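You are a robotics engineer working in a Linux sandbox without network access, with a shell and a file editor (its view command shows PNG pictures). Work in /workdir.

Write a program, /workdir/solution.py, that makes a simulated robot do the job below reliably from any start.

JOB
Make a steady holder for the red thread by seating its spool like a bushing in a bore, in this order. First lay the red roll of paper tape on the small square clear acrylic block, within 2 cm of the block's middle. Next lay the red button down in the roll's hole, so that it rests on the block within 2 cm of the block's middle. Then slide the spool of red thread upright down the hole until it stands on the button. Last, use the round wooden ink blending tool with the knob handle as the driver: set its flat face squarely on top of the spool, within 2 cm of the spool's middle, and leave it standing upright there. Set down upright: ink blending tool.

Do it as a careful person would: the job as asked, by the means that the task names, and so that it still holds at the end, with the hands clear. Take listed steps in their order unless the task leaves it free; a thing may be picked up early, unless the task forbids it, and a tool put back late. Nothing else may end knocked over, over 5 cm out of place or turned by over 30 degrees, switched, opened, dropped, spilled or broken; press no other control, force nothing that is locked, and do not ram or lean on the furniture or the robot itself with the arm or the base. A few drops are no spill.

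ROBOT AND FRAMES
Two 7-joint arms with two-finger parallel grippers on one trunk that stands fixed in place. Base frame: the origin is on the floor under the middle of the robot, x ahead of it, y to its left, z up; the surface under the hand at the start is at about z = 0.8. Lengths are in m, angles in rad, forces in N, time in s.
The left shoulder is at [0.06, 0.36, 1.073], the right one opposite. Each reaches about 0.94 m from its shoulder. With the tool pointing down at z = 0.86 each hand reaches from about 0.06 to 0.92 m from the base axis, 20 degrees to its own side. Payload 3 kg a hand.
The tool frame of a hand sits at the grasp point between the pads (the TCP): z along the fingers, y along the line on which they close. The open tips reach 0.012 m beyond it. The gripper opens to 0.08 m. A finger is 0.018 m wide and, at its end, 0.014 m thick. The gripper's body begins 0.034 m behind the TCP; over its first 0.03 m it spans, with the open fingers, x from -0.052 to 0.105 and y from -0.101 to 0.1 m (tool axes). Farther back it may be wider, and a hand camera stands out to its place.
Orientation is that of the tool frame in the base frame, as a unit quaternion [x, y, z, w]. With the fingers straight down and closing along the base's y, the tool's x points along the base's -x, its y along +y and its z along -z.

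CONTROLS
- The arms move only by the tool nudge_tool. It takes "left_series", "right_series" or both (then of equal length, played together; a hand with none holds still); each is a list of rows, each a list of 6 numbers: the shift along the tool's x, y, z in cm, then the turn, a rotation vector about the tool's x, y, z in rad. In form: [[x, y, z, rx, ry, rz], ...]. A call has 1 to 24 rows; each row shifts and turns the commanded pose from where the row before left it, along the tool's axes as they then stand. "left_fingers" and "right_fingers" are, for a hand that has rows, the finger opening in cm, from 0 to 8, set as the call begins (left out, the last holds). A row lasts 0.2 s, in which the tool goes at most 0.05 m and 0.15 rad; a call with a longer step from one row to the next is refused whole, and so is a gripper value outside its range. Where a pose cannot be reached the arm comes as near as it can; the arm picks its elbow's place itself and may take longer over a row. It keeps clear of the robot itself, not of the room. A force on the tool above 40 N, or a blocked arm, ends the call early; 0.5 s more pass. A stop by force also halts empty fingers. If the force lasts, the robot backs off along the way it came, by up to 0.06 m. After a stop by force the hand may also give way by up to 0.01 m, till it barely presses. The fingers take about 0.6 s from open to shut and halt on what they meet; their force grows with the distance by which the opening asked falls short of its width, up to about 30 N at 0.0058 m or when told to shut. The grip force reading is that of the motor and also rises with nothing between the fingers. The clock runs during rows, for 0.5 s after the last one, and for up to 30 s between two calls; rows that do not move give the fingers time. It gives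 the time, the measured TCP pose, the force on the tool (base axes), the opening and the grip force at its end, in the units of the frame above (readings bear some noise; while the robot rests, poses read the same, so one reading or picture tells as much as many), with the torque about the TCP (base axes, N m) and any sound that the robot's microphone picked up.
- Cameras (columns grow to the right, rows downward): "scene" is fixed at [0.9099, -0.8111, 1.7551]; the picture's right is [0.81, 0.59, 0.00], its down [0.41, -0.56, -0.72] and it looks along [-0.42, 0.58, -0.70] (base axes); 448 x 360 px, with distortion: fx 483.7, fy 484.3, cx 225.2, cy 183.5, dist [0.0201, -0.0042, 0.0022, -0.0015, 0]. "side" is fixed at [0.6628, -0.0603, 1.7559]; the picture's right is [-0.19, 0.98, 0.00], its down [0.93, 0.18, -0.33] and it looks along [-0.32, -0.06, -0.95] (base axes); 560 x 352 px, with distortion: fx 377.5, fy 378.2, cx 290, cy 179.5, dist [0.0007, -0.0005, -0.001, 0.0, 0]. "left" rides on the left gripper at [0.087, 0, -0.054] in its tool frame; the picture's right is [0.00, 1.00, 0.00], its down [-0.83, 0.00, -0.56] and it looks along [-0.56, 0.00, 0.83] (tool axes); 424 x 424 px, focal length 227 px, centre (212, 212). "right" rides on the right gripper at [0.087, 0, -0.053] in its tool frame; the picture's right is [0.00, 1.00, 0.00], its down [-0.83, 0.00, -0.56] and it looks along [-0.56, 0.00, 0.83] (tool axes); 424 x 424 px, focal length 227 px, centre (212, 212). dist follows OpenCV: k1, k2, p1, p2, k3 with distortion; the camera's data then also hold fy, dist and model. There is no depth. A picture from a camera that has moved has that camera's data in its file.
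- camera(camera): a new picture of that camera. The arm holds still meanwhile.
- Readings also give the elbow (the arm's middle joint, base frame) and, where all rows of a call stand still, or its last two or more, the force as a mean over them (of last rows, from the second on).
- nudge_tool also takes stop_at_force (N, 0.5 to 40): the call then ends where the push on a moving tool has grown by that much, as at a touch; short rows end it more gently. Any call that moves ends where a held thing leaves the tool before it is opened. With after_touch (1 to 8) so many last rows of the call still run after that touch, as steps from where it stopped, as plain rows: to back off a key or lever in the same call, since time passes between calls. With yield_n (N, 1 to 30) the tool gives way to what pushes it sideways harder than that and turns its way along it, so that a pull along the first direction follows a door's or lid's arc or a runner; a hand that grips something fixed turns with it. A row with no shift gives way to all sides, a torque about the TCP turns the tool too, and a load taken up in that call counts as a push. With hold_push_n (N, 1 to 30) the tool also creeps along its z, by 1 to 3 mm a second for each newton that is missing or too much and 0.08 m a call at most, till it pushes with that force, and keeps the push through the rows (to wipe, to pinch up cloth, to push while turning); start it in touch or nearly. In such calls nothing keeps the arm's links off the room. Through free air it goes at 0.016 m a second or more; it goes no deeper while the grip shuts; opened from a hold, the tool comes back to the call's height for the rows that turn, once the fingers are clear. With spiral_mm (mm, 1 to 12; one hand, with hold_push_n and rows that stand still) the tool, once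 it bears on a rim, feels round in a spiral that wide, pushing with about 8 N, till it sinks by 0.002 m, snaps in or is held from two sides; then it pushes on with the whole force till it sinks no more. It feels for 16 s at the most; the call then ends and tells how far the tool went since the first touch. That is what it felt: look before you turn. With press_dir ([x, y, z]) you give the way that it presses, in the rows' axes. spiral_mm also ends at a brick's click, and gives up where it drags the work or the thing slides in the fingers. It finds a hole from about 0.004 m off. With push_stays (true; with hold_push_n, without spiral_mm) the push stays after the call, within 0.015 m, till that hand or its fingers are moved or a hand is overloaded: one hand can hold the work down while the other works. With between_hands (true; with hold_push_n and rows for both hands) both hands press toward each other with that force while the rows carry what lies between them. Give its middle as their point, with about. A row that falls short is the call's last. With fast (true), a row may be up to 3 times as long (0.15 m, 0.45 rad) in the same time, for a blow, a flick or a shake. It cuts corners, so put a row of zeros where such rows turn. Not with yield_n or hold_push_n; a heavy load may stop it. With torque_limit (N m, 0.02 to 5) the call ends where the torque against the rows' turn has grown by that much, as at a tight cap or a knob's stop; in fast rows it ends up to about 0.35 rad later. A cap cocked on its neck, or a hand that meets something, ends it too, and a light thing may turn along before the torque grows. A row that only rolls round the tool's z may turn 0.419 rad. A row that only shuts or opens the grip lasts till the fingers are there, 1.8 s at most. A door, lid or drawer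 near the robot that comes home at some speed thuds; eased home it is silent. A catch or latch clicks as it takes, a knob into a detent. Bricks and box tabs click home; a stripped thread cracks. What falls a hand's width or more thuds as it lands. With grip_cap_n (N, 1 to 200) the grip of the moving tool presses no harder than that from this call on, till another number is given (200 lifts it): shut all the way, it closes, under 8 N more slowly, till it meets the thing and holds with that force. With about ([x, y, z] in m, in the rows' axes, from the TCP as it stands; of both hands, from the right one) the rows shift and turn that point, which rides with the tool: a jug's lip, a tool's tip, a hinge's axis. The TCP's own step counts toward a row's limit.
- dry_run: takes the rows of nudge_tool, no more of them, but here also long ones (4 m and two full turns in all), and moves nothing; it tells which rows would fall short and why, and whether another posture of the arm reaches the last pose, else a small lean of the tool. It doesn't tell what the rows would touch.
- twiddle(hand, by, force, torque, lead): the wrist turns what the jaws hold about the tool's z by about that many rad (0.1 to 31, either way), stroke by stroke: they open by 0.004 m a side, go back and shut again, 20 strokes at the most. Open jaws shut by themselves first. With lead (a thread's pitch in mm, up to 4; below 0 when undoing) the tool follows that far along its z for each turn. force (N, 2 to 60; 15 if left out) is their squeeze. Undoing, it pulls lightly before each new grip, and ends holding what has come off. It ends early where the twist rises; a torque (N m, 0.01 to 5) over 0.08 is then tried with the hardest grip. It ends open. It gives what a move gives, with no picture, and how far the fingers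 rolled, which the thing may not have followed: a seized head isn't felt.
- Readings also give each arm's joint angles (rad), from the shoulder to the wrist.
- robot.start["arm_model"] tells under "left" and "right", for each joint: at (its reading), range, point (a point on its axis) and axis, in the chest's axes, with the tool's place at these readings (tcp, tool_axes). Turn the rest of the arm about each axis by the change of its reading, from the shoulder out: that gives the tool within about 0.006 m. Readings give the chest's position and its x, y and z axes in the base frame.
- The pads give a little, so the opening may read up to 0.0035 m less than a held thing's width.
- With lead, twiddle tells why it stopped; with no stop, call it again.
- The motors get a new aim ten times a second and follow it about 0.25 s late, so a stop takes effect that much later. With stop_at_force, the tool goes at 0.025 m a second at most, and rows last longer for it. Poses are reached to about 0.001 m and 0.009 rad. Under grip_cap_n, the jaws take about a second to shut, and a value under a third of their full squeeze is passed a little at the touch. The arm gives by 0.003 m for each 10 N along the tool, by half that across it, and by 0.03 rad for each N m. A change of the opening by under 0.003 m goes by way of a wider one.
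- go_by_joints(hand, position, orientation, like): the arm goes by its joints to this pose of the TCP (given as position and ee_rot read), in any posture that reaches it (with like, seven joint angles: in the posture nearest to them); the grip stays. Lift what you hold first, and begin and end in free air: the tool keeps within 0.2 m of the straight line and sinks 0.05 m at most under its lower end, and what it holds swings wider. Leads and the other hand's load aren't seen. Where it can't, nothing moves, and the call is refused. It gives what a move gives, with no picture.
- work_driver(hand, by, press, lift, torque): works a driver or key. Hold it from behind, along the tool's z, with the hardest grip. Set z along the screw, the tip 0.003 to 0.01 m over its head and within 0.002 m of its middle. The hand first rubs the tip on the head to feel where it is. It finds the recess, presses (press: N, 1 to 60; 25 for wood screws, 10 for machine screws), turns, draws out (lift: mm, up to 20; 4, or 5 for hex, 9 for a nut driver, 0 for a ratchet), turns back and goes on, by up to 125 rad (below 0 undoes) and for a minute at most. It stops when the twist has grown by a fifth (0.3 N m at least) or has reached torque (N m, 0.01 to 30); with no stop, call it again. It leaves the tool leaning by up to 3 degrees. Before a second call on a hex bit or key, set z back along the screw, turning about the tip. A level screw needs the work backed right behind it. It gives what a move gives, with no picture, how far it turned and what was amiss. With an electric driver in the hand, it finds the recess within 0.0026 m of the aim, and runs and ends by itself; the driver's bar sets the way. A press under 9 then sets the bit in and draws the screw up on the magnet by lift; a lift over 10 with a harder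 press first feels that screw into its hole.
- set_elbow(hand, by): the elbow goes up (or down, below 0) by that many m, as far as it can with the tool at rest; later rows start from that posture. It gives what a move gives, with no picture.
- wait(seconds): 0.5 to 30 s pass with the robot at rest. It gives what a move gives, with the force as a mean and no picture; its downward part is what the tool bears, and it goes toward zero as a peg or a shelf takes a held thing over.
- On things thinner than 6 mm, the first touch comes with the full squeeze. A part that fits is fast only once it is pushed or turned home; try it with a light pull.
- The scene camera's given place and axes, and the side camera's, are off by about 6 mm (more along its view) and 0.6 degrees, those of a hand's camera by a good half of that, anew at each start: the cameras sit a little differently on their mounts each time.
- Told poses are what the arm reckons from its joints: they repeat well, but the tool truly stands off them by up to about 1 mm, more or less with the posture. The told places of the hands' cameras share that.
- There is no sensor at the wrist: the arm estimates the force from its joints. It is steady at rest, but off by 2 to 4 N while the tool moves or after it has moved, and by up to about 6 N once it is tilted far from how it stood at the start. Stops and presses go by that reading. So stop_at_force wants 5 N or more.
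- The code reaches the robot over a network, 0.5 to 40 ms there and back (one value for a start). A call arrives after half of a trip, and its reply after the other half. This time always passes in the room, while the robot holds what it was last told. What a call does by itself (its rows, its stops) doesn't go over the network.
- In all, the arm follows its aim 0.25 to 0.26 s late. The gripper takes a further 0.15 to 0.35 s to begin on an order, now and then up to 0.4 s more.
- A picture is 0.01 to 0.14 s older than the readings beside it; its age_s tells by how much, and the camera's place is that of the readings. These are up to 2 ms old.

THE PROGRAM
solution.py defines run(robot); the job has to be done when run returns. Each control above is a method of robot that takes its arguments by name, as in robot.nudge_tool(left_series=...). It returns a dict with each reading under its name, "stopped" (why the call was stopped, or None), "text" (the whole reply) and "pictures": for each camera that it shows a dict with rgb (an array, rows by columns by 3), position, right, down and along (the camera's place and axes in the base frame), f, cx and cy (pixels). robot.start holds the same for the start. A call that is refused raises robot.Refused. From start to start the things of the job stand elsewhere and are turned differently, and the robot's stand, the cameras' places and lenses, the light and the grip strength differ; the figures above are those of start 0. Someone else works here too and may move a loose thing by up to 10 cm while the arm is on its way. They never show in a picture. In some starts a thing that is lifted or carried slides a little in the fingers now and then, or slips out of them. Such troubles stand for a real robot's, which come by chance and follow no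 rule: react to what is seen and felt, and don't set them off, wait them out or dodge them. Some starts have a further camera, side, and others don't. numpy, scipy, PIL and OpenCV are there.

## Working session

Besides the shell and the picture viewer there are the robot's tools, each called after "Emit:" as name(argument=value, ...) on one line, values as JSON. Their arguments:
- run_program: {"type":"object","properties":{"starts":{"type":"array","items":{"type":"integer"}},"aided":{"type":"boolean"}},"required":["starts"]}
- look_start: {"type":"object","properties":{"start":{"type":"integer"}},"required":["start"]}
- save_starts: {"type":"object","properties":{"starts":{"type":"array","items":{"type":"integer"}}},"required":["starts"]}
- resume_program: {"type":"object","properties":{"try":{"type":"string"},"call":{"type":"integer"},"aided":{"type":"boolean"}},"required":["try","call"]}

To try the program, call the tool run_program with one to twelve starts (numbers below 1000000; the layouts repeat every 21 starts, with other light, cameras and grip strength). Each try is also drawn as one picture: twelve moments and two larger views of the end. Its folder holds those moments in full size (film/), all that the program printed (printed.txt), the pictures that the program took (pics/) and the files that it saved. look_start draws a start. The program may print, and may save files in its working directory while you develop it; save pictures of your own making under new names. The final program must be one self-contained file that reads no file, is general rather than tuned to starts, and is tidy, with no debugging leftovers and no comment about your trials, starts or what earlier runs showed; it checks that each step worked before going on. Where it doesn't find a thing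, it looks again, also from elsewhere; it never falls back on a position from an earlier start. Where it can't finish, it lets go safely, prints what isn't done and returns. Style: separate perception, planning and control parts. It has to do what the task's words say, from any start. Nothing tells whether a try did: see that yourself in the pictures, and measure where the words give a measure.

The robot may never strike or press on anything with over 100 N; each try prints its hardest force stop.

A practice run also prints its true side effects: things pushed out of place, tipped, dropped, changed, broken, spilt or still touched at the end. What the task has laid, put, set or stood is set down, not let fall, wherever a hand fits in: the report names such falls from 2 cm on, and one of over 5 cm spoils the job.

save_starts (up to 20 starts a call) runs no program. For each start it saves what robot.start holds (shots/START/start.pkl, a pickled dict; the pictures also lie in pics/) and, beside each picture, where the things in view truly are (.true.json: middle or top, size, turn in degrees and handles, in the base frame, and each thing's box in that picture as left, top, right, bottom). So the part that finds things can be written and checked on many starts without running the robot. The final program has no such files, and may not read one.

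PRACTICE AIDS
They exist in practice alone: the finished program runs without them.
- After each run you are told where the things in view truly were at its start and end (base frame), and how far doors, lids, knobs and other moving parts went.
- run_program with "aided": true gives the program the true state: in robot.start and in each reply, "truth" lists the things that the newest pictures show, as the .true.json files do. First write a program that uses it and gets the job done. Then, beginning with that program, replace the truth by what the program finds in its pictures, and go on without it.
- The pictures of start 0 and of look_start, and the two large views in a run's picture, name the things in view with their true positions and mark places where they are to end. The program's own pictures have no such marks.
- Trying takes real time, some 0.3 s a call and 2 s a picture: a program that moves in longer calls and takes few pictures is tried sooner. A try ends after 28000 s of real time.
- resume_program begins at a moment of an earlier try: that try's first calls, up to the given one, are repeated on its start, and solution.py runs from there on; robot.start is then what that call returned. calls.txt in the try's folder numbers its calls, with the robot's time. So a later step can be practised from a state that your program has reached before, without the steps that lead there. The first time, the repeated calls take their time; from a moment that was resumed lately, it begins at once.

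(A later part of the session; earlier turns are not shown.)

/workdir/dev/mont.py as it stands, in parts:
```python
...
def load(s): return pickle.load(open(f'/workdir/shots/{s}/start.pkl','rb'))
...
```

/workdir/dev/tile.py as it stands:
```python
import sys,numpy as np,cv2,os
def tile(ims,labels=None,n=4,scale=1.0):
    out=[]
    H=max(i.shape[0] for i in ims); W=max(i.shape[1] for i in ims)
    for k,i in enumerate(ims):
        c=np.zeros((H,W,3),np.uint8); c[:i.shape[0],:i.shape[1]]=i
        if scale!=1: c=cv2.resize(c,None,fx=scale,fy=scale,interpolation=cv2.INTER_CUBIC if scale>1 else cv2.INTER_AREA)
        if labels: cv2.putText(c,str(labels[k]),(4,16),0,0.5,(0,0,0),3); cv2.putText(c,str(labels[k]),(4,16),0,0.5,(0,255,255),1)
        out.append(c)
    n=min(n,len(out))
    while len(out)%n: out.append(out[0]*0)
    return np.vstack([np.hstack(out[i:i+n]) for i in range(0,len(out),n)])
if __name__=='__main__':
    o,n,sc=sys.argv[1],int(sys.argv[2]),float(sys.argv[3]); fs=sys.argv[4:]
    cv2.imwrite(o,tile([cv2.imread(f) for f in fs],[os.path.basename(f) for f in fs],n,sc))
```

```bash
cd /workdir; cut -c1-220 $(ls -d runs/*|tail -1)/printed.txt
```

```text
go t 1.7 p [0.4504 0.4001 1.0496] err [ 0.4  0.1 -0.4] [ 0.004 -0.004  0.002] F [0.4, -0.2, -0.2] w 0.08 0.0 stop None pics []
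go t 4.6 p [ 0.6616 -0.0591  1.0014] err [-0.4 -1.1  1.4] [ 0.0024 -0.0015  0.0007] F [1.3, 2.1, 1.0] w 0.08 0.1 stop None pics []
   cam in tool [ 86.41   1.13 -53.53] [-0.563  -0.0017  0.8264] [-2.2e-03  1.0e+00  6.0e-04] [0.255, 0.45, 0.248, 1.642, -0.127, 1.063, 0.077]
  wait t 5.6 p [ 0.6615 -0.0591  1.0013] err None None F [1.2, 1.8, 0.9] w 0.08 0.1 stop None pics []
   cam in tool [ 86.35   0.98 -53.59] [-5.632e-01 -3.000e-04  8.264e-01] [-0.0022  1.     -0.0012] [0.255, 0.45, 0.248, 1.642, -0.127, 1.063, 0.077]
go t 7.3 p [ 0.6617 -0.0564  0.93  ] err [-0.3  1.6  0. ] [-0.0039 -0.0009  0.0007] F [-1.1, 1.8, 0.6] w 0.08 0.1 stop None pics []
   cam in tool [ 86.26   0.93 -53.68] [-5.618e-01 -2.000e-04  8.273e-01] [-0.0023  0.9999 -0.0014] [0.264, 0.541, 0.236, 1.693, -0.147, 0.925, 0.091]
  wait t 8.3 p [ 0.6618 -0.0564  0.93  ] err None None F [-0.9, 1.8, 0.6] w 0.08 0.1 stop None pics []
   cam in tool [ 86.31   1.06 -53.58] [-0.5618  0.      0.8273] [-0.0022  1.     -0.0015] [0.264, 0.541, 0.236, 1.693, -0.147, 0.925, 0.089]
go t 9.2 p [ 0.6624 -0.0582  0.8701] err [ 0.4 -0.2  0.1] [-0.0044  0.001   0.0007] F [0.2, 0.6, 1.3] w 0.08 0.0 stop None pics []
   cam in tool [ 86.5    1.36 -53.31] [-5.638e-01 -2.000e-04  8.258e-01] [-0.0021  1.     -0.001 ] [0.274, 0.634, 0.216, 1.709, -0.169, 0.817, 0.101]
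  wait t 10.2 p [ 0.6624 -0.0584  0.8699] err None None F [-0.1, 0.7, 1.0] w 0.08 0.1 stop None pics []
   cam in tool [ 86.4    1.33 -53.47] [-5.62e-01  1.00e-04  8.27e-01] [-0.002   1.0001 -0.0013] [0.272, 0.634, 0.216, 1.71, -0.169, 0.817, 0.101]
go t 11.9 p [ 0.6619 -0.0574  0.8694] err [-0.1  0.6 -0.6] [ 0.0016  0.0012 -0.0048] F [-0.1, 1.7, 0.7] w 0.08 0.0 stop None pics []
   cam in tool [ 85.71   0.24 -53.9 ] [-0.5621  0.0014  0.827 ] [-3.000e-04  9.999e-01 -1.700e-03] [0.155, 0.656, 0.356, 1.703, -0.295, 0.836, -0.628]
go t 13.7 p [ 0.6621 -0.0578  0.87  ] err [0.1 0.2 0. ] [-0.0062  0.0014  0.0011] F [0.3, 0.9, -0.2] w 0.08 0.1 stop None pics []
   cam in tool [ 85.51  -0.42 -53.79] [-5.628e-01 -3.000e-04  8.266e-01] [-7.e-04  1.e+00 -2.e-04] [0.038, 0.693, 0.496, 1.691, -0.412, 0.869, -1.356]
go t 17.8 p [ 0.6617 -0.0586  0.8701] err [-0.3 -0.6  0.1] [-0.0086 -0.0026  0.0088] F [0.3, 1.3, 0.7] w 0.08 0.0 stop None pics []
   cam in tool [ 87.14   0.97 -53.72] [-0.5605 -0.      0.8281] [-0.0018  1.0001 -0.0012] [0.414, 0.616, 0.056, 1.723, -0.038, 0.798, 0.829]
go t 19.5 p [ 0.6615 -0.0578  0.8699] err [-0.5  0.2 -0.1] [ 0.0061 -0.0015 -0.0017] F [0.1, 2.1, 1.1] w 0.08 0.0 stop None pics []
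   cam in tool [ 87.71   0.55 -53.44] [-5.613e-01 -2.000e-04  8.276e-01] [-0.0021  1.     -0.001 ] [0.548, 0.623, -0.093, 1.709, 0.073, 0.819, 1.557]
go t 22.4 p [ 0.6326 -0.0588  0.8996] err [ 0.6 -0.8 -0.4] [ 0.0049  0.0005 -0.0017] F [1.9, 3.2, 1.3] w 0.08 0.1 stop None pics []
   cam in tool [ 86.34   1.03 -53.9 ] [-0.5623  0.0014  0.8269] [-2.0e-04  1.0e+00 -1.9e-03] [0.34, 0.754, 0.197, 1.361, -0.122, 1.44, 0.084]
go t 24.1 p [ 0.6927 -0.057   0.9006] err [0.7 1.  0.6] [-0.0045  0.0016  0.0027] F [-1.6, 1.8, -1.1] w 0.08 0.0 stop None pics []
   cam in tool [ 86.41   0.82 -53.51] [-0.5625  0.      0.8267] [-1.400e-03  9.999e-01 -9.000e-04] [0.278, 0.546, 0.166, 1.913, -0.195, 0.295, 0.112]
go t 25.2 p [ 0.6015 -0.028   0.8803] err [-0.5  0.   0.3] [ 0.0096 -0.0059  0.0007] F [0.9, 1.3, 0.7] w 0.08 0.0 stop None pics []
   cam in tool [ 86.26   1.24 -53.43] [-0.5608  0.0011  0.8279] [-0.0023  1.     -0.0028] [0.365, 0.51, 0.201, 1.888, -0.154, 0.756, 0.188]
  tiny t 26.0 p [ 0.6015 -0.0279  0.8801] err None None F [1.1, 1.0, 0.6] w 0.08 0.0 stop None pics []
  tiny t 26.7 p [ 0.6011 -0.0283  0.88  ] err None None F [0.7, 1.6, 0.0] w 0.08 0.0 stop None pics []
  tiny t 27.4 p [ 0.601  -0.0283  0.8799] err None None F [0.6, 1.9, 0.1] w 0.08 0.0 stop None pics []
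  tiny t 28.1 p [ 0.6005 -0.0288  0.8798] err None None F [-0.2, 2.3, 0.0] w 0.08 0.1 stop None pics []
  tiny t 28.8 p [ 0.6004 -0.0288  0.8797] err None None F [-0.4, 2.4, 0.0] w 0.08 0.1 stop None pics []
  tiny t 29.5 p [ 0.5993 -0.0294  0.8795] err None None F [-0.1, 2.5, -0.5] w 0.08 0.0 stop None pics []
  zero t 30.2 p [ 0.5997 -0.0291  0.8795] err None None F [-0.1, 2.6, -0.4] w 0.08 0.1 stop None pics []
  zero t 30.9 p [ 0.5997 -0.0292  0.8795] err None None F [0.0, 2.4, -0.4] w 0.08 0.0 stop None pics []
  zero t 31.6 p [ 0.5997 -0.0291  0.8795] err None None F [0.1, 2.3, -0.4] w 0.08 0.0 stop None pics []
go t 34.3 p [ 0.4503 -0.4009  1.0492] err [ 0.3 -0.9 -0.8] [-0.002 -0.002 -0.004] F [1.9, 2.7, 1.9] w 0.08 0.0 stop None pics []
go t 37.2 p [ 0.6625 -0.0573  0.9998] err [ 0.5  0.7 -0.2] [-0.0007  0.0044 -0.002 ] F [0.0, -0.5, -0.4] w 0.08 0.0 stop None pics []
   cam in tool [ 86.55  -0.31 -53.22] [-5.634e-01 -4.000e-04  8.261e-01] [-0.0037  0.9999 -0.0019] [0.45, 0.668, 0.222, 1.29, -0.15, 1.201, 0.073]
  wait t 38.2 p [ 0.6617 -0.0572  0.9991] err None None F [-1.1, 0.7, -0.6] w 0.08 0.1 stop None pics []
   cam in tool [ 86.55  -0.24 -53.37] [-5.609e-01 -6.000e-04  8.279e-01] [-1.6e-03  1.0e+00 -4.0e-04] [0.449, 0.661, 0.223, 1.304, -0.148, 1.19, 0.075]
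go t 39.1 p [ 0.6618 -0.0583  0.9307] err [-0.2 -0.3  0.7] [ 0.      0.     -0.0014] F [-0.2, 0.4, -1.1] w 0.08 0.1 stop None pics []
   cam in tool [ 86.99  -0.14 -53.2 ] [-5.618e-01 -2.000e-04  8.273e-01] [-0.0019  1.     -0.001 ] [0.452, 0.731, 0.211, 1.368, -0.162, 1.059, 0.086]
  wait t 40.2 p [ 0.6618 -0.0583  0.9306] err None None F [-0.5, 0.8, -0.8] w 0.08 0.1 stop None pics []
   cam in tool [ 86.89  -0.11 -53.27] [-5.606e-01 -7.000e-04  8.282e-01] [-1.7e-03  1.0e+00 -3.0e-04] [0.452, 0.73, 0.211, 1.37, -0.162, 1.058, 0.086]
go t 41.1 p [ 0.6623 -0.0577  0.8697] err [ 0.3  0.3 -0.3] [0.0012 0.0038 0.0068] F [-0.4, 0.4, -0.3] w 0.08 0.1 stop None pics []
   cam in tool [ 86.62  -0.52 -53.17] [-0.5623  0.001   0.8269] [-0.0017  1.     -0.0022] [0.457, 0.817, 0.199, 1.382, -0.178, 0.963, 0.084]
  wait t 42.1 p [ 0.6622 -0.0578  0.8698] err None None F [-0.3, 0.3, 0.1] w 0.08 0.0 stop None pics []
   cam in tool [ 86.57  -0.24 -53.33] [-5.612e-01 -7.000e-04  8.276e-01] [-0.0033  1.     -0.0014] [0.457, 0.815, 0.201, 1.384, -0.178, 0.963, 0.086]
go t 43.8 p [ 0.6622 -0.0581  0.8695] err [ 0.2 -0.1 -0.5] [ 0.0058  0.0026 -0.0073] F [-0.7, -0.1, -1.2] w 0.08 0.1 stop None pics []
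   cam in tool [ 86.96  -0.23 -53.17] [-5.621e-01  8.000e-04  8.271e-01] [-9.0e-04  1.0e+00 -1.7e-03] [0.564, 0.803, 0.058, 1.389, -0.044, 0.948, 0.829]
go t 45.5 p [ 0.6619 -0.0581  0.8708] err [-0.1 -0.1  0.8] [-0.0007 -0.0072  0.0014] F [-0.2, 0.0, -0.2] w 0.08 0.0 stop None pics []
   cam in tool [ 86.88   0.09 -52.92] [-0.5631  0.0009  0.8265] [-0.0024  1.     -0.0027] [0.677, 0.805, -0.091, 1.386, 0.072, 0.956, 1.564]
go t 49.7 p [ 0.6618 -0.0582  0.871 ] err [-0.2 -0.2  1. ] [0.0024 0.0059 0.0025] F [-0.7, 0.2, -0.6] w 0.08 0.1 stop None pics []
   cam in tool [ 8.652e+01 -7.000e-02 -5.289e+01] [-0.5618 -0.0011  0.8272] [-2.8e-03  1.0e+00 -6.0e-04] [0.363, 0.836, 0.332, 1.375, -0.298, 0.984, -0.651]
go t 51.4 p [ 0.6616 -0.0583  0.8695] err [-0.4 -0.3 -0.5] [-0.0027 -0.0036  0.0056] F [-0.1, 0.4, -0.6] w 0.08 0.0 stop None pics []
   cam in tool [ 8.629e+01 -6.000e-02 -5.321e+01] [-5.612e-01 -6.000e-04  8.277e-01] [-0.0012  1.     -0.    ] [0.264, 0.866, 0.468, 1.381, -0.419, 0.991, -1.395]
go t 54.3 p [ 0.6325 -0.0574  0.8992] err [ 0.5  0.6 -0.8] [ 0.0058  0.0019 -0.0113] F [-1.6, 1.2, -0.3] w 0.08 0.1 stop None pics []
   cam in tool [ 8.644e+01 -3.000e-02 -5.334e+01] [-5.621e-01 -1.000e-04  8.271e-01] [-0.0019  1.     -0.0012] [0.543, 1.075, 0.187, 0.787, -0.136, 1.689, 0.082]
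go t 56.0 p [ 0.6915 -0.0591  0.9014] err [-0.5 -1.1  1.4] [ 0.0013 -0.0032  0.0047] F [-0.4, -0.6, -0.7] w 0.08 0.0 stop None pics []
   cam in tool [ 8.676e+01 -8.000e-02 -5.299e+01] [-0.5617 -0.0017  0.8274] [-0.0011  0.9999  0.0013] [0.424, 0.691, 0.176, 1.658, -0.211, 0.403, 0.105]
go t 57.3 p [ 0.6025 -0.0275  0.8799] err [ 0.5  0.5 -0.1] [ 0.0026 -0.005   0.0024] F [0.0, -0.8, -1.2] w 0.08 0.0 stop None pics []
   cam in tool [ 86.7   -0.11 -53.14] [-5.614e-01  4.000e-04  8.276e-01] [-0.0019  1.     -0.0018] [0.433, 0.593, 0.211, 1.747, -0.161, 0.812, 0.108]
  tiny t 58.0 p [ 0.6025 -0.0276  0.8798] err None None F [0.0, -0.4, -1.2] w 0.08 0.1 stop None pics []
  tiny t 58.7 p [ 0.6026 -0.0276  0.8799] err None None F [-0.2, -0.6, -1.2] w 0.08 0.1 stop None pics []
  tiny t 59.4 p [ 0.6022 -0.027   0.8798] err None None F [-0.6, -0.5, -0.4] w 0.08 0.1 stop None pics []
  tiny t 60.1 p [ 0.602  -0.0271  0.8797] err None None F [-1.1, -0.5, -0.3] w 0.08 0.0 stop None pics []
  tiny t 60.8 p [ 0.6017 -0.0264  0.8797] err None None F [-0.5, -0.4, -0.4] w 0.08 0.1 stop None pics []
  tiny t 61.5 p [ 0.6015 -0.0265  0.8795] err None None F [-0.6, -0.4, -0.7] w 0.08 0.2 stop None pics []
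  zero t 62.2 p [ 0.6016 -0.0265  0.8795] err None None F [-0.6, -0.5, -1.0] w 0.08 0.2 stop None pics []
  zero t 62.9 p [ 0.6015 -0.0265  0.8795] err None None F [-0.9, -0.6, -1.3] w 0.08 0.1 stop None pics []
  zero t 63.6 p [ 0.6015 -0.0265  0.8795] err None None F [-1.0, -0.5, -1.3] w 0.08 0.2 stop None pics []
go t 67.1 p [0.4507 0.4    1.0488] err [ 0.7  0.  -1.2] [0.    0.    0.002] F [-1.2, -0.4, -0.9] w 0.08 0.0 stop None pics []
```

```bash
cd /workdir; cat > dev/base.py <<'E'
import numpy as np, pickle, json
from scipy.spatial.transform import Rotation as Rot
def down(yaw=0.0, lean=0.0):
    return Rot.from_euler('z', yaw) * Rot.from_quat([0,1,0,0]) * Rot.from_euler('y', lean)
class W: last=None; log=[]; truth=None
class A:
    def __init__(s, robot, side):
        s.r=robot; s.side=side
        if W.last is None: W.last=robot.start; W.truth=robot.start.get('truth')
        s.sync()
    def sync(s): s.cp=s.p; s.cR=s.R
    @property
    def p(s): return np.array(W.last[s.side+'_position'])
    @property
    def R(s): return Rot.from_quat(W.last[s.side+'_ee_rot'])
    def go(s,p,R=None,f=None,step=0.04,astep=0.14,say=True,hold=0,**kw):
        R=s.cR if R is None else R; p=np.array(p,float); p0,R0=s.cp,s.cR
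        rv=(R0.inv()*R).as_rotvec()
        n=int(max(1,np.ceil(np.linalg.norm(p-p0)/step),np.ceil(np.linalg.norm(rv)/astep)))
        rows=[list(map(float,np.r_[(R0*Rot.from_rotvec(rv*i/n)).inv().apply((p-p0)/n)*100,rv/n])) for i in range(n)]+[[0.]*6]*hold
        s.cp,s.cR=p,R
        for i in range(0,len(rows),24):
            a={s.side+'_series':rows[i:i+24]}
            if f is not None: a[s.side+'_fingers']=f
            W.last=s.r.nudge_tool(**a,**kw)
            if W.last['stopped']: s.sync(); break
        if say: s.say('go',p,R)
        return W.last
    def settle(s,p,R=None,n=3,tol=0.0002):
        p=np.array(p,float)
        for i in range(n):
            e=p-s.p
            if np.linalg.norm(e)<tol: break
            s.go(s.cp+e,None,say=False); s.say('  settle',p,R)
    def say(s,tag,p=None,R=None):
        l=W.last
        print(tag,'t',l['time'],'p',s.p,'err',None if p is None else ((s.p-np.array(p))*1000).round(1),None if R is None else (R.inv()*s.R).as_rotvec().round(4),'F',l[s.side+'_contact_force'],'w',l[s.side+'_width'],l[s.side+'_finger_force'],'stop',l['stopped'],*[f'{k}={v}' for k,v in l.items() if not k.startswith(('left','right','chest')) and k not in('text','time','stopped','truth','pictures','arm_model')])
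    def grip(s,f,n=1,**kw):
        W.last=s.r.nudge_tool(**{s.side+'_series':[[0]*6]*n,s.side+'_fingers':f},**kw); s.say('grip')
    def pic(s,tag,cam=None,show=()):
        cam=cam or s.side
        r=s.r.camera(camera=cam); W.truth=r.get('truth')
        W.log.append((tag,cam,r['pictures'][cam],{k:v for k,v in W.last.items() if k not in('pictures',)},r.get('truth')))
        print('pic',tag,[(x['name'].split()[-1],x['centre'],x['tilt']) for x in (W.truth or []) if x['name'].split()[-1] in show])
        return r['pictures'][cam]
def dump(name='log.pkl'): pickle.dump(W.log,open(name,'wb'))
def truth(name):
    return [np.array(x['centre']) for x in W.truth if x['name']==name]
E
cat > dev/e3.py <<'E'
def run(robot):
    R=A(robot,'right'); L=A(robot,'left')
    roll=truth('red paper tape roll')[0]; blk=truth('small acrylic block')[0]
    btn=truth('button')[0]; sp=truth('thread spool')[0]; tl=truth('ink blending tool')[0]
    L.go([0.45,0.45,1.05],down())
    at=lambda c,z:[c[0],c[1],z]
    R.go(at(roll,0.88),down(),f=6); R.go(at(roll,0.815),step=0.02); R.pic('roll_pre'); R.grip(0); R.pic('roll_in',show=['roll'])
    R.go(at(roll,0.88),step=0.02); R.go(at(blk,0.88)); R.pic('roll_over',show=['roll'])
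    R.go(at(blk,0.835),step=0.02); R.go(at(blk,0.822),step=0.002,stop_at_force=6); R.pic('roll_down',show=['roll','block']); R.grip(6); R.go(at(blk,0.88),step=0.02); R.pic('roll_left',show=['roll','block'])
    R.go(at(btn,0.88),f=3.6); R.go(at(btn,0.82),step=0.02); R.go(at(btn,0.805),step=0.002,stop_at_force=6); R.go(R.p+[0,0,0.001]); R.pic('btn_pre'); R.grip(0); R.pic('btn_in',show=['button'])
    zb=R.p[2]
    R.go(at(btn,0.88),step=0.02); R.go(at(blk,0.88)); R.pic('btn_over',show=['button'])
    R.go(at(blk,zb+0.0295),step=0.02); R.pic('btn_down',show=['button']); R.grip(3); R.go(at(blk,0.9),step=0.02); R.pic('btn_left',show=['button','roll'])
    R.go(at(blk,0.93)); R.go(at(sp,0.93),down(0.9),f=5); R.go(at(sp,0.832),step=0.02); R.settle(at(sp,0.832)); R.pic('sp_pre'); R.grip(0); R.pic('sp_in',show=['spool'])
    R.go(at(sp,0.93),step=0.02); R.go(at(blk,0.90),down(0.3)); R.pic('sp_over',show=['spool','roll'])
    R.go(at(blk,0.864),step=0.02); R.settle(at(blk,0.864)); R.pic('sp_near',show=['spool','roll'])
    R.go(at(blk,0.845),step=0.001,stop_at_force=6); R.pic('sp_down',show=['spool','roll','button'])
    dump()
E
cat dev/base.py dev/e3.py > solution.py
cat > dev/showlog.py <<'E'
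import sys,pickle,cv2,glob
from tile import tile
run=sys.argv[1]; run=sorted(glob.glob('/workdir/runs/*'))[-1] if run=='last' else glob.glob(f'/workdir/runs/{run}*')[0]
log=pickle.load(open(run+'/log.pkl','rb')); n=int(sys.argv[2]); sc=float(sys.argv[3])
sel=[(i,l) for i,l in enumerate(log) if len(sys.argv)<5 or any(a==str(i) or (not a.isdigit() and a in l[0]) for a in sys.argv[4:])]
cv2.imwrite('/workdir/dev/a.png',tile([l[2]['rgb'][...,::-1] for i,l in sel],[f'{i} {l[0]}' for i,l in sel],n,sc))
E
```

```text
(no output)
```

Emit:
run_program(starts=[0], aided=true)

```text
start 0: the program ran to its end; ended at 48 s after 49 calls; force stops 1, the hardest at 40 N; side effects: spool red is still touched; picture: runs/005_start0/film.png
truly, at the start (base frame, m): red paper tape roll middle [0.353, -0.225, 0.807], turned -166.0 degrees; small acrylic block middle [0.662, -0.058, 0.809], turned -75.0 degrees; button middle [0.532, -0.38, 0.802], turned 92.0 degrees; thread spool middle [0.443, 0.155, 0.821], turned 37.0 degrees; ink blending tool middle [0.366, 0.137, 0.832], turned 111.0 degrees; large acrylic block middle [0.605, 0.225, 0.806], turned -82.0 degrees; cream note card middle [0.705, 0.225, 0.8], turned -87.0 degrees; white background card middle [0.62, 0.35, 0.8], turned -94.0 degrees; blue ink pad lid middle [0.805, 0.225, 0.812], turned -95.0 degrees; blue ink pad middle [0.805, 0.225, 0.807], turned -95.0 degrees; button middle [0.505, -0.25, 0.802], turned -90.0 degrees; noel stamp middle [0.785, 0.32, 0.813], turned -100.0 degrees; teal sparkle pen middle [0.577, -0.415, 0.806], turned 92.0 degrees; fine-tip glue bottle middle [0.505, -0.45, 0.812], turned -90.0 degrees; glue nozzle middle [0.545, -0.45, 0.812], turned -90.0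 degrees; silver sparkle pen middle [0.614, -0.418, 0.806], turned 95.0 degrees
truly, at the end (base frame, m): red paper tape roll middle [0.661, -0.058, 0.822], turned -166.0 degrees; small acrylic block middle [0.662, -0.058, 0.809], turned -75.0 degrees; button middle [0.662, -0.058, 0.816], turned 92.0 degrees; thread spool middle [0.661, -0.058, 0.85], turned 4.0 degrees; ink blending tool middle [0.366, 0.137, 0.832], turned 111.0 degrees; medium silver snowflake middle [0.677, -0.048, 0.804], turned -88.0 degrees; white card panel middle [0.718, -0.055, 0.804], turned -129.0 degrees; grid paper pad middle [0.724, -0.061, 0.802], turned -90.0 degrees; small silver snowflake middle [0.719, -0.017, 0.804], turned -67.0 degrees; large silver snowflake middle [0.734, -0.084, 0.804], turned -33.0 degrees; practice card middle [0.856, -0.193, 0.816], turned -100.0 degrees; aqua snowflake middle [0.831, -0.228, 0.817], turned -77.0 degrees; scratched cutting plate middle [0.85, -0.208, 0.814], turned -96.0 degrees; frosted base plate middle [0.852, -0.212, 0.807], turned -97.0 degrees; yellow plastic shim middle [0.858, -0.209, 0.812], turned -93.0 degrees; button middle [0.505, -0.25, 0.802], turned -90.0 degrees
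1553 0.8324] err [0.7 0.3 0.4] [ 0.0018  0.0009 -0.0005] F [0.5, 0.5, 1.3] w 0.0503 0.0 stop None stops so far=1, the hardest at 40 N
  settle t 36.9 p [0.4429 0.1547 0.8318] err [-0.1 -0.3 -0.2] None F [1.1, 1.1, 1.3] w 0.0503 0.0 stop None stops so far=1, the hardest at 40 N
  settle t 37.6 p [0.4429 0.1546 0.8317] err [-0.1 -0.4 -0.3] None F [0.5, 1.0, 1.2] w 0.0503 0.2 stop None stops so far=1, the hardest at 40 N
  settle t 38.3 p [0.4432 0.1552 0.8318] err [ 0.2  0.2 -0.2] None F [0.2, 1.0, 1.0] w 0.0503 0.1 stop None stops so far=1, the hardest at 40 N
pic sp_pre []
grip t 39.4 p [0.4433 0.1552 0.8318] err None None F [0.2, 1.1, 0.8] w 0.016 29.5 stop None stops so far=1, the hardest at 40 N
pic sp_in [('spool', [0.443, 0.155, 0.823], 1)]
go t 40.9 p [0.4436 0.1548 0.9295] err [ 0.6 -0.2 -0.5] [-0.0009  0.0018  0.0022] F [-0.2, 1.7, -0.2] w 0.016 30.1 stop None stops so far=1, the hardest at 40 N
go t 43.0 p [ 0.6622 -0.0579  0.8994] err [ 0.2  0.1 -0.6] [-0.0017 -0.0023  0.0009] F [-0.2, 1.1, 1.4] w 0.016 29.9 stop None stops so far=1, the hardest at 40 N
pic sp_over [('roll', [0.661, -0.058, 0.822], 0), ('spool', [0.662, -0.058, 0.891], 1)]
go t 43.9 p [ 0.6625 -0.0581  0.8633] err [ 0.5 -0.1 -0.7] [ 0.0026 -0.0037  0.0009] F [0.1, 0.7, 1.5] w 0.016 29.7 stop None stops so far=1, the hardest at 40 N
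  settle t 44.6 p [ 0.6623 -0.0579  0.8644] err [0.3 0.1 0.4] None F [-0.1, 0.7, 0.2] w 0.016 29.5 stop None stops so far=1, the hardest at 40 N
  settle t 45.3 p [ 0.6622 -0.0579  0.8643] err [0.2 0.1 0.3] None F [0.0, 0.9, 0.0] w 0.016 30.3 stop None stops so far=1, the hardest at 40 N
  settle t 46.0 p [ 0.6617 -0.0582  0.8636] err [-0.3 -0.2 -0.4] None F [-0.1, 1.7, -1.0] w 0.016 29.6 stop None stops so far=1, the hardest at 40 N
pic sp_near [('roll', [0.661, -0.058, 0.822], 0), ('spool', [0.661, -0.058, 0.855], 1)]
go t 48.4 p [ 0.6616 -0.0578  0.8586] err [-0.4  0.2 13.6] [ 0.0023 -0.0017  0.0009] F [0.8, 1.2, 1.2] w 0.016 29.4 stop stopped in row 9 (right hand): the force on the tool changed by as much as was asked; the commanded pose now lies on the row's line, as far along as the tool got stops so far=1, the hardest at 40 N stopped in row 9 (right hand)=the force on the tool changed by as much as was asked; the commanded pose now lies on the row's line, as far along as the tool got
pic sp_down [('roll', [0.661, -0.058, 0.822], 1), ('button', [0.662, -0.058, 0.816], 1), ('spool', [0.661, -0.058, 0.85], 1), ('button', [0.505, -0.25, 0.802], 0)]
```

```bash
cd /workdir; cut -c1-260 $(ls -d runs/*|tail -1)/printed.txt; python3 dev/showlog.py last 5 0.95
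```

```text
go t 2.1 p [0.4497 0.4507 1.0497] err [-0.3  0.7 -0.3] [ 0.004 -0.002  0.002] F [-0.2, -0.5, -1.1] w 0.08 0.0 stop None
go t 4.2 p [ 0.3518 -0.2252  0.8799] err [-1.2 -0.2 -0.1] [ 0.002 -0.002  0.002] F [1.4, 2.1, 1.7] w 0.06 0.1 stop None
go t 5.6 p [ 0.3532 -0.225   0.8145] err [ 0.2  0.  -0.5] [0. 0. 0.] F [-0.3, 1.4, 0.8] w 0.06 0.1 stop None
pic roll_pre []
grip t 7.2 p [ 0.3531 -0.2252  0.8143] err None None F [-0.5, 1.8, 0.7] w 0.0413 29.3 stop None
pic roll_in [('roll', [0.353, -0.225, 0.808], 0)]
go t 8.6 p [ 0.3523 -0.2253  0.8793] err [-0.7 -0.3 -0.7] [0. 0. 0.] F [0.5, 2.3, 0.3] w 0.0413 29.7 stop None
go t 10.9 p [ 0.6617 -0.0583  0.8802] err [-0.3 -0.3  0.2] [0. 0. 0.] F [0.2, 0.7, 0.9] w 0.0413 30.3 stop None
pic roll_over [('roll', [0.662, -0.058, 0.873], 0)]
go t 12.0 p [ 0.6617 -0.057   0.835 ] err [-0.3  1.   0. ] [0. 0. 0.] F [-0.2, 2.0, 1.5] w 0.0413 30.3 stop None
go t 13.8 p [ 0.6621 -0.0571  0.8286] err [0.1 0.9 6.6] [0. 0. 0.] F [0.1, 1.3, 1.3] w 0.0413 30.5 stop stopped in row 7 (right hand): the force on the tool changed by as much as was asked; the commanded pose now lies on the row's line, as far along as the too
pic roll_down [('roll', [0.662, -0.057, 0.822], 0), ('block', [0.662, -0.058, 0.809], 0)]
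grip t 14.9 p [ 0.6613 -0.0578  0.8285] err None None F [0.6, 1.5, 0.8] w 0.0602 0.0 stop None
go t 16.0 p [ 0.6617 -0.0589  0.8796] err [-0.3 -0.9 -0.4] [0. 0. 0.] F [0.8, 0.3, 1.0] w 0.0602 0.1 stop None
pic roll_left [('roll', [0.661, -0.058, 0.822], 0), ('block', [0.662, -0.058, 0.809], 0)]
go t 18.4 p [ 0.5317 -0.381   0.8798] err [-0.3 -1.  -0.2] [-0.004 -0.002  0.   ] F [1.0, 1.8, 0.8] w 0.0362 0.1 stop None
go t 19.7 p [ 0.5325 -0.3807  0.8197] err [ 0.5 -0.7 -0.3] [0. 0. 0.] F [-0.9, 1.3, 2.2] w 0.0362 0.0 stop None
go t 21.2 p [ 0.5317 -0.3808  0.8126] err [-0.3 -0.8  7.6] [0. 0. 0.] F [-0.4, 1.5, 0.6] w 0.0362 0.0 stop stopped in row 6 (right hand): the force on the tool passed its limit at 40 N (the readings are from after the stop); the commanded pose is now the measu
go t 21.9 p [ 0.5319 -0.3808  0.8136] err [0.2 0.  0. ] [0. 0. 0.] F [-0.2, 1.4, 0.6] w 0.0362 0.1 stop None stops so far=1, the hardest at 40 N
pic btn_pre []
grip t 23.0 p [ 0.5319 -0.3809  0.8135] err None None F [-0.1, 1.8, 0.8] w 0.0203 30.5 stop None stops so far=1, the hardest at 40 N
pic btn_in [('button', [0.532, -0.381, 0.802], 0), ('button', [0.505, -0.25, 0.802], 0)]
go t 24.3 p [ 0.5331 -0.3798  0.8802] err [1.1 0.2 0.2] [0. 0. 0.] F [-0.5, 1.1, -0.8] w 0.0203 30.0 stop None stops so far=1, the hardest at 40 N
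go t 27.4 p [ 0.6625 -0.0585  0.8797] err [ 0.5 -0.5 -0.3] [0. 0. 0.] F [-0.1, 2.9, -0.5] w 0.0203 30.2 stop None stops so far=1, the hardest at 40 N
pic btn_over [('button', [0.663, -0.059, 0.868], 0), ('button', [0.505, -0.25, 0.802], 0)]
go t 29.0 p [ 0.6627 -0.0584  0.843 ] err [ 0.7 -0.4  0. ] [0. 0. 0.] F [0.3, 2.1, 1.1] w 0.0203 29.6 stop None stops so far=1, the hardest at 40 N
pic btn_down [('button', [0.663, -0.059, 0.831], 0), ('button', [0.505, -0.25, 0.802], 0)]
grip t 30.7 p [ 0.6623 -0.0577  0.8431] err None None F [0.4, 1.8, 1.0] w 0.0302 0.2 stop None stops so far=1, the hardest at 40 N
go t 31.8 p [ 0.6625 -0.0576  0.8995] err [ 0.5  0.4 -0.5] [ 0.    -0.002  0.   ] F [0.8, 1.9, 0.3] w 0.0302 0.1 stop None stops so far=1, the hardest at 40 N
pic btn_left [('roll', [0.661, -0.058, 0.822], 0), ('button', [0.662, -0.058, 0.816], 0), ('button', [0.505, -0.25, 0.802], 0)]
go t 32.5 p [ 0.6621 -0.0578  0.9295] err [ 0.1  0.2 -0.5] [0. 0. 0.] F [0.9, 1.0, 1.0] w 0.0302 0.1 stop None stops so far=1, the hardest at 40 N
go t 34.6 p [0.4437 0.1547 0.9291] err [ 0.7 -0.3 -0.9] [ 0.0053 -0.0019 -0.0023] F [0.3, 2.1, 0.5] w 0.0503 0.0 stop None stops so far=1, the hardest at 40 N
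go t 36.1 p [0.4437 0.1553 0.8324] err [0.7 0.3 0.4] [ 0.0018  0.0009 -0.0005] F [0.5, 0.5, 1.3] w 0.0503 0.0 stop None stops so far=1, the hardest at 40 N
  settle t 36.9 p [0.4429 0.1547 0.8318] err [-0.1 -0.3 -0.2] None F [1.1, 1.1, 1.3] w 0.0503 0.0 stop None stops so far=1, the hardest at 40 N
  settle t 37.6 p [0.4429 0.1546 0.8317] err [-0.1 -0.4 -0.3] None F [0.5, 1.0, 1.2] w 0.0503 0.2 stop None stops so far=1, the hardest at 40 N
  settle t 38.3 p [0.4432 0.1552 0.8318] err [ 0.2  0.2 -0.2] None F [0.2, 1.0, 1.0] w 0.0503 0.1 stop None stops so far=1, the hardest at 40 N
pic sp_pre []
grip t 39.4 p [0.4433 0.1552 0.8318] err None None F [0.2, 1.1, 0.8] w 0.016 29.5 stop None stops so far=1, the hardest at 40 N
pic sp_in [('spool', [0.443, 0.155, 0.823], 1)]
go t 40.9 p [0.4436 0.1548 0.9295] err [ 0.6 -0.2 -0.5] [-0.0009  0.0018  0.0022] F [-0.2, 1.7, -0.2] w 0.016 30.1 stop None stops so far=1, the hardest at 40 N
go t 43.0 p [ 0.6622 -0.0579  0.8994] err [ 0.2  0.1 -0.6] [-0.0017 -0.0023  0.0009] F [-0.2, 1.1, 1.4] w 0.016 29.9 stop None stops so far=1, the hardest at 40 N
pic sp_over [('roll', [0.661, -0.058, 0.822], 0), ('spool', [0.662, -0.058, 0.891], 1)]
go t 43.9 p [ 0.6625 -0.0581  0.8633] err [ 0.5 -0.1 -0.7] [ 0.0026 -0.0037  0.0009] F [0.1, 0.7, 1.5] w 0.016 29.7 stop None stops so far=1, the hardest at 40 N
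  settle t 44.6 p [ 0.6623 -0.0579  0.8644] err [0.3 0.1 0.4] None F [-0.1, 0.7, 0.2] w 0.016 29.5 stop None stops so far=1, the hardest at 40 N
  settle t 45.3 p [ 0.6622 -0.0579  0.8643] err [0.2 0.1 0.3] None F [0.0, 0.9, 0.0] w 0.016 30.3 stop None stops so far=1, the hardest at 40 N
  settle t 46.0 p [ 0.6617 -0.0582  0.8636] err [-0.3 -0.2 -0.4] None F [-0.1, 1.7, -1.0] w 0.016 29.6 stop None stops so far=1, the hardest at 40 N
pic sp_near [('roll', [0.661, -0.058, 0.822], 0), ('spool', [0.661, -0.058, 0.855], 1)]
go t 48.4 p [ 0.6616 -0.0578  0.8586] err [-0.4  0.2 13.6] [ 0.0023 -0.0017  0.0009] F [0.8, 1.2, 1.2] w 0.016 29.4 stop stopped in row 9 (right hand): the force on the tool changed by as much as was asked; the commanded pose now lies on the row's line, as far
pic sp_down [('roll', [0.661, -0.058, 0.822], 1), ('button', [0.662, -0.058, 0.816], 1), ('spool', [0.661, -0.058, 0.85], 1), ('button', [0.505, -0.25, 0.802], 0)]
```

View /workdir/dev/a.png

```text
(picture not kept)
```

```bash
cd /workdir; tail -14 runs/005_start0/calls.txt; cd dev; python3 - <<'E'
import pickle,cv2
from tile import tile
log=pickle.load(open('../runs/005_start0/log.pkl','rb'))
ims=[log[i][2]['rgb'][170:380,120:330,::-1] for i in (1,6,8,10,11,12,13,14)]
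cv2.imwrite('a.png',tile(ims,None,4,2.3))
E
```

```text
36 38.3 s nudge_tool
37 38.3 s camera
38 39.4 s nudge_tool
39 39.4 s camera
40 40.9 s nudge_tool
41 43.0 s nudge_tool
42 43.0 s camera
43 43.9 s nudge_tool
44 44.6 s nudge_tool
45 45.3 s nudge_tool
46 46.0 s nudge_tool
47 46.0 s camera
48 48.4 s nudge_tool
49 48.4 s camera
```

View /workdir/dev/a.png

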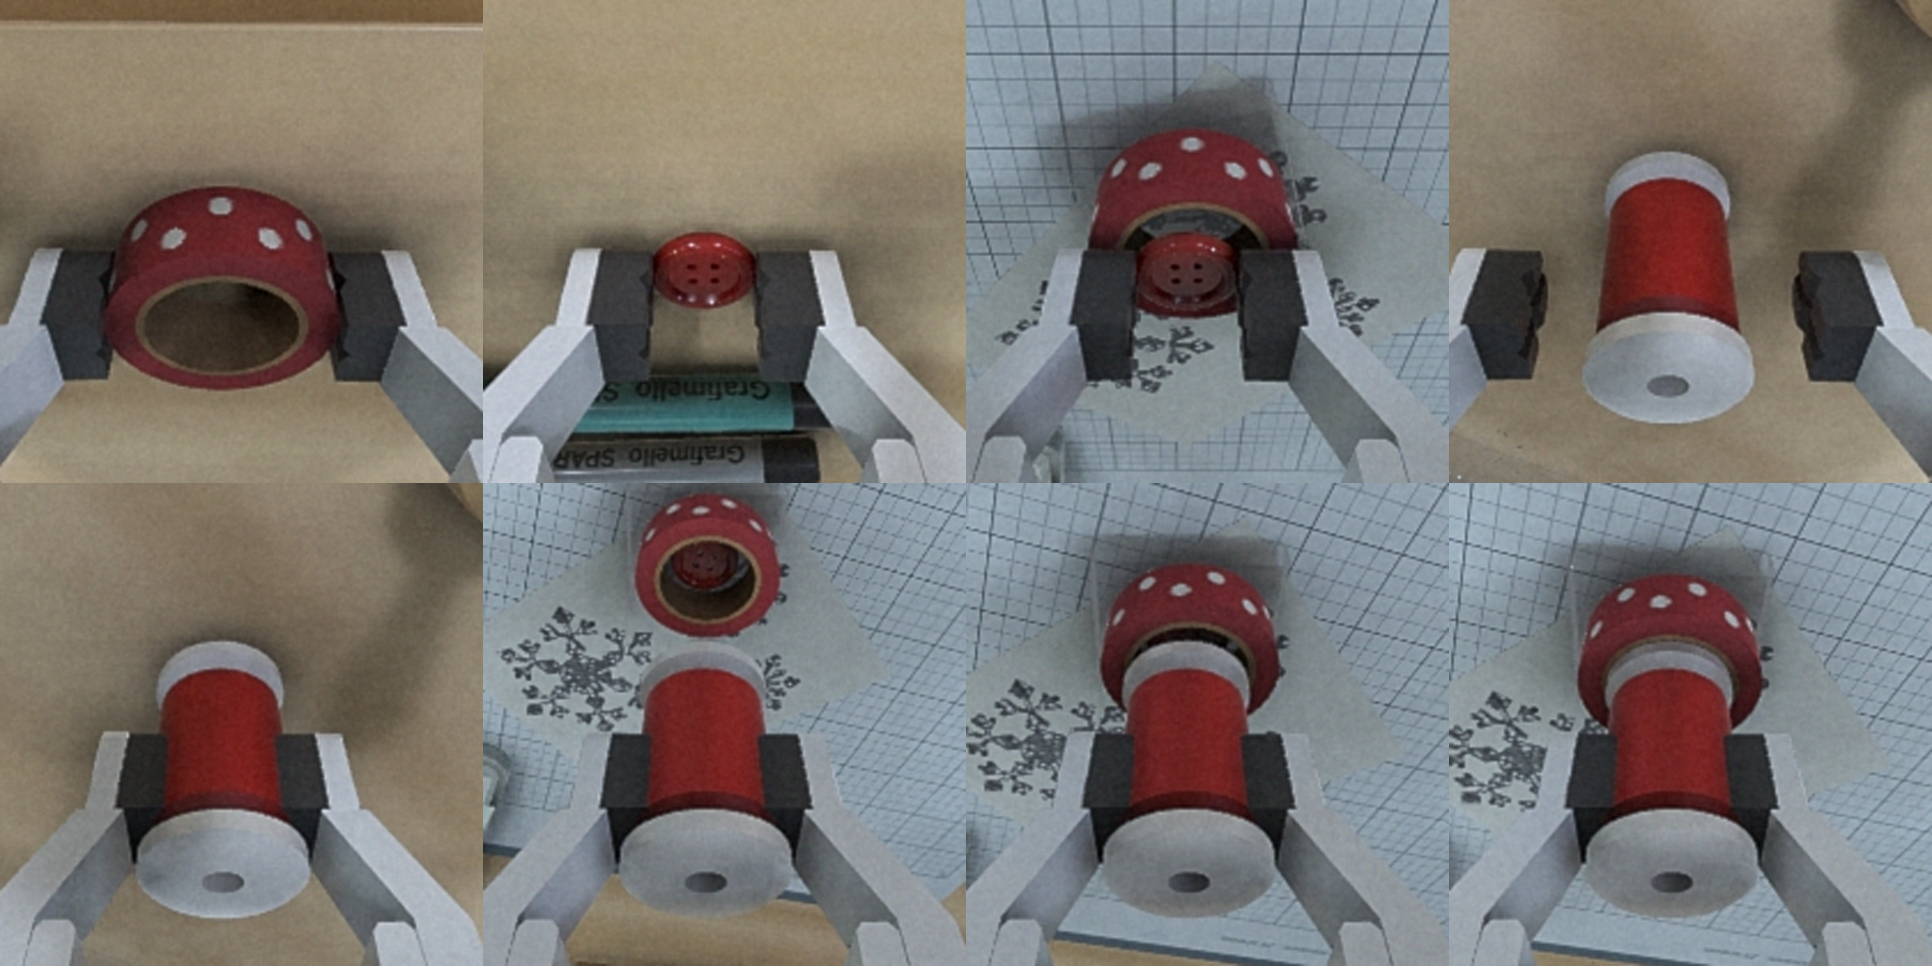

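```bash
cd /workdir; cat > dev/e4.py <<'E'
def run(robot):
    R=A(robot,'right')
    R0=R.R; p0=R.p; b=np.array([0,0,0.0296]); S=['spool','roll','button']
    foot=p0+R0.apply(b); hole=np.array([foot[0],foot[1],0.829])
    u=R0.apply([1,0,0]); u[2]=0; u/=np.linalg.norm(u); v=np.cross([0,0,1],u)
    def pose(s,h,a,t=0):
        Rn=Rot.from_rotvec(v*a)*R0
        return hole+u*s+v*t+[0,0,h]-Rn.apply(b),Rn
    a=0.22
    R.go(*pose(-0.003,0.008,a),step=0.005); R.pic('tilt',show=S)
    R.go(*pose(-0.003,0.0012,a),step=0.001,stop_at_force=6); R.pic('dip',show=S)
    R.go(*pose(0.002,0.0012,a),step=0.001); R.pic('tow',show=S)
    R.go(*pose(0.002,-0.003,a),step=0.001,stop_at_force=6); R.pic('sink',show=S)
    R.go(*pose(0.002,-0.004,0),step=0.001,astep=0.03); R.pic('up',show=S)
    R.go(*pose(0.002,-0.014,0),step=0.001,stop_at_force=6); R.pic('home',show=S)
    z=R.p[2]-p0[2]+foot[2]-0.829+0.001
    for s,t in ((0.006,0),(-0.002,0),(0.002,0),(0.002,0.004),(0.002,-0.004),(0.002,0)):
        R.go(*pose(s,z,0,t),step=0.002); R.pic(f'play{s},{t}',show=S)
    R.go(*pose(0.002,0.01,0),step=0.002); R.pic('out',show=S)
    dump()
E
cat dev/base.py dev/e4.py > solution.py
```

```text
(no output)
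```

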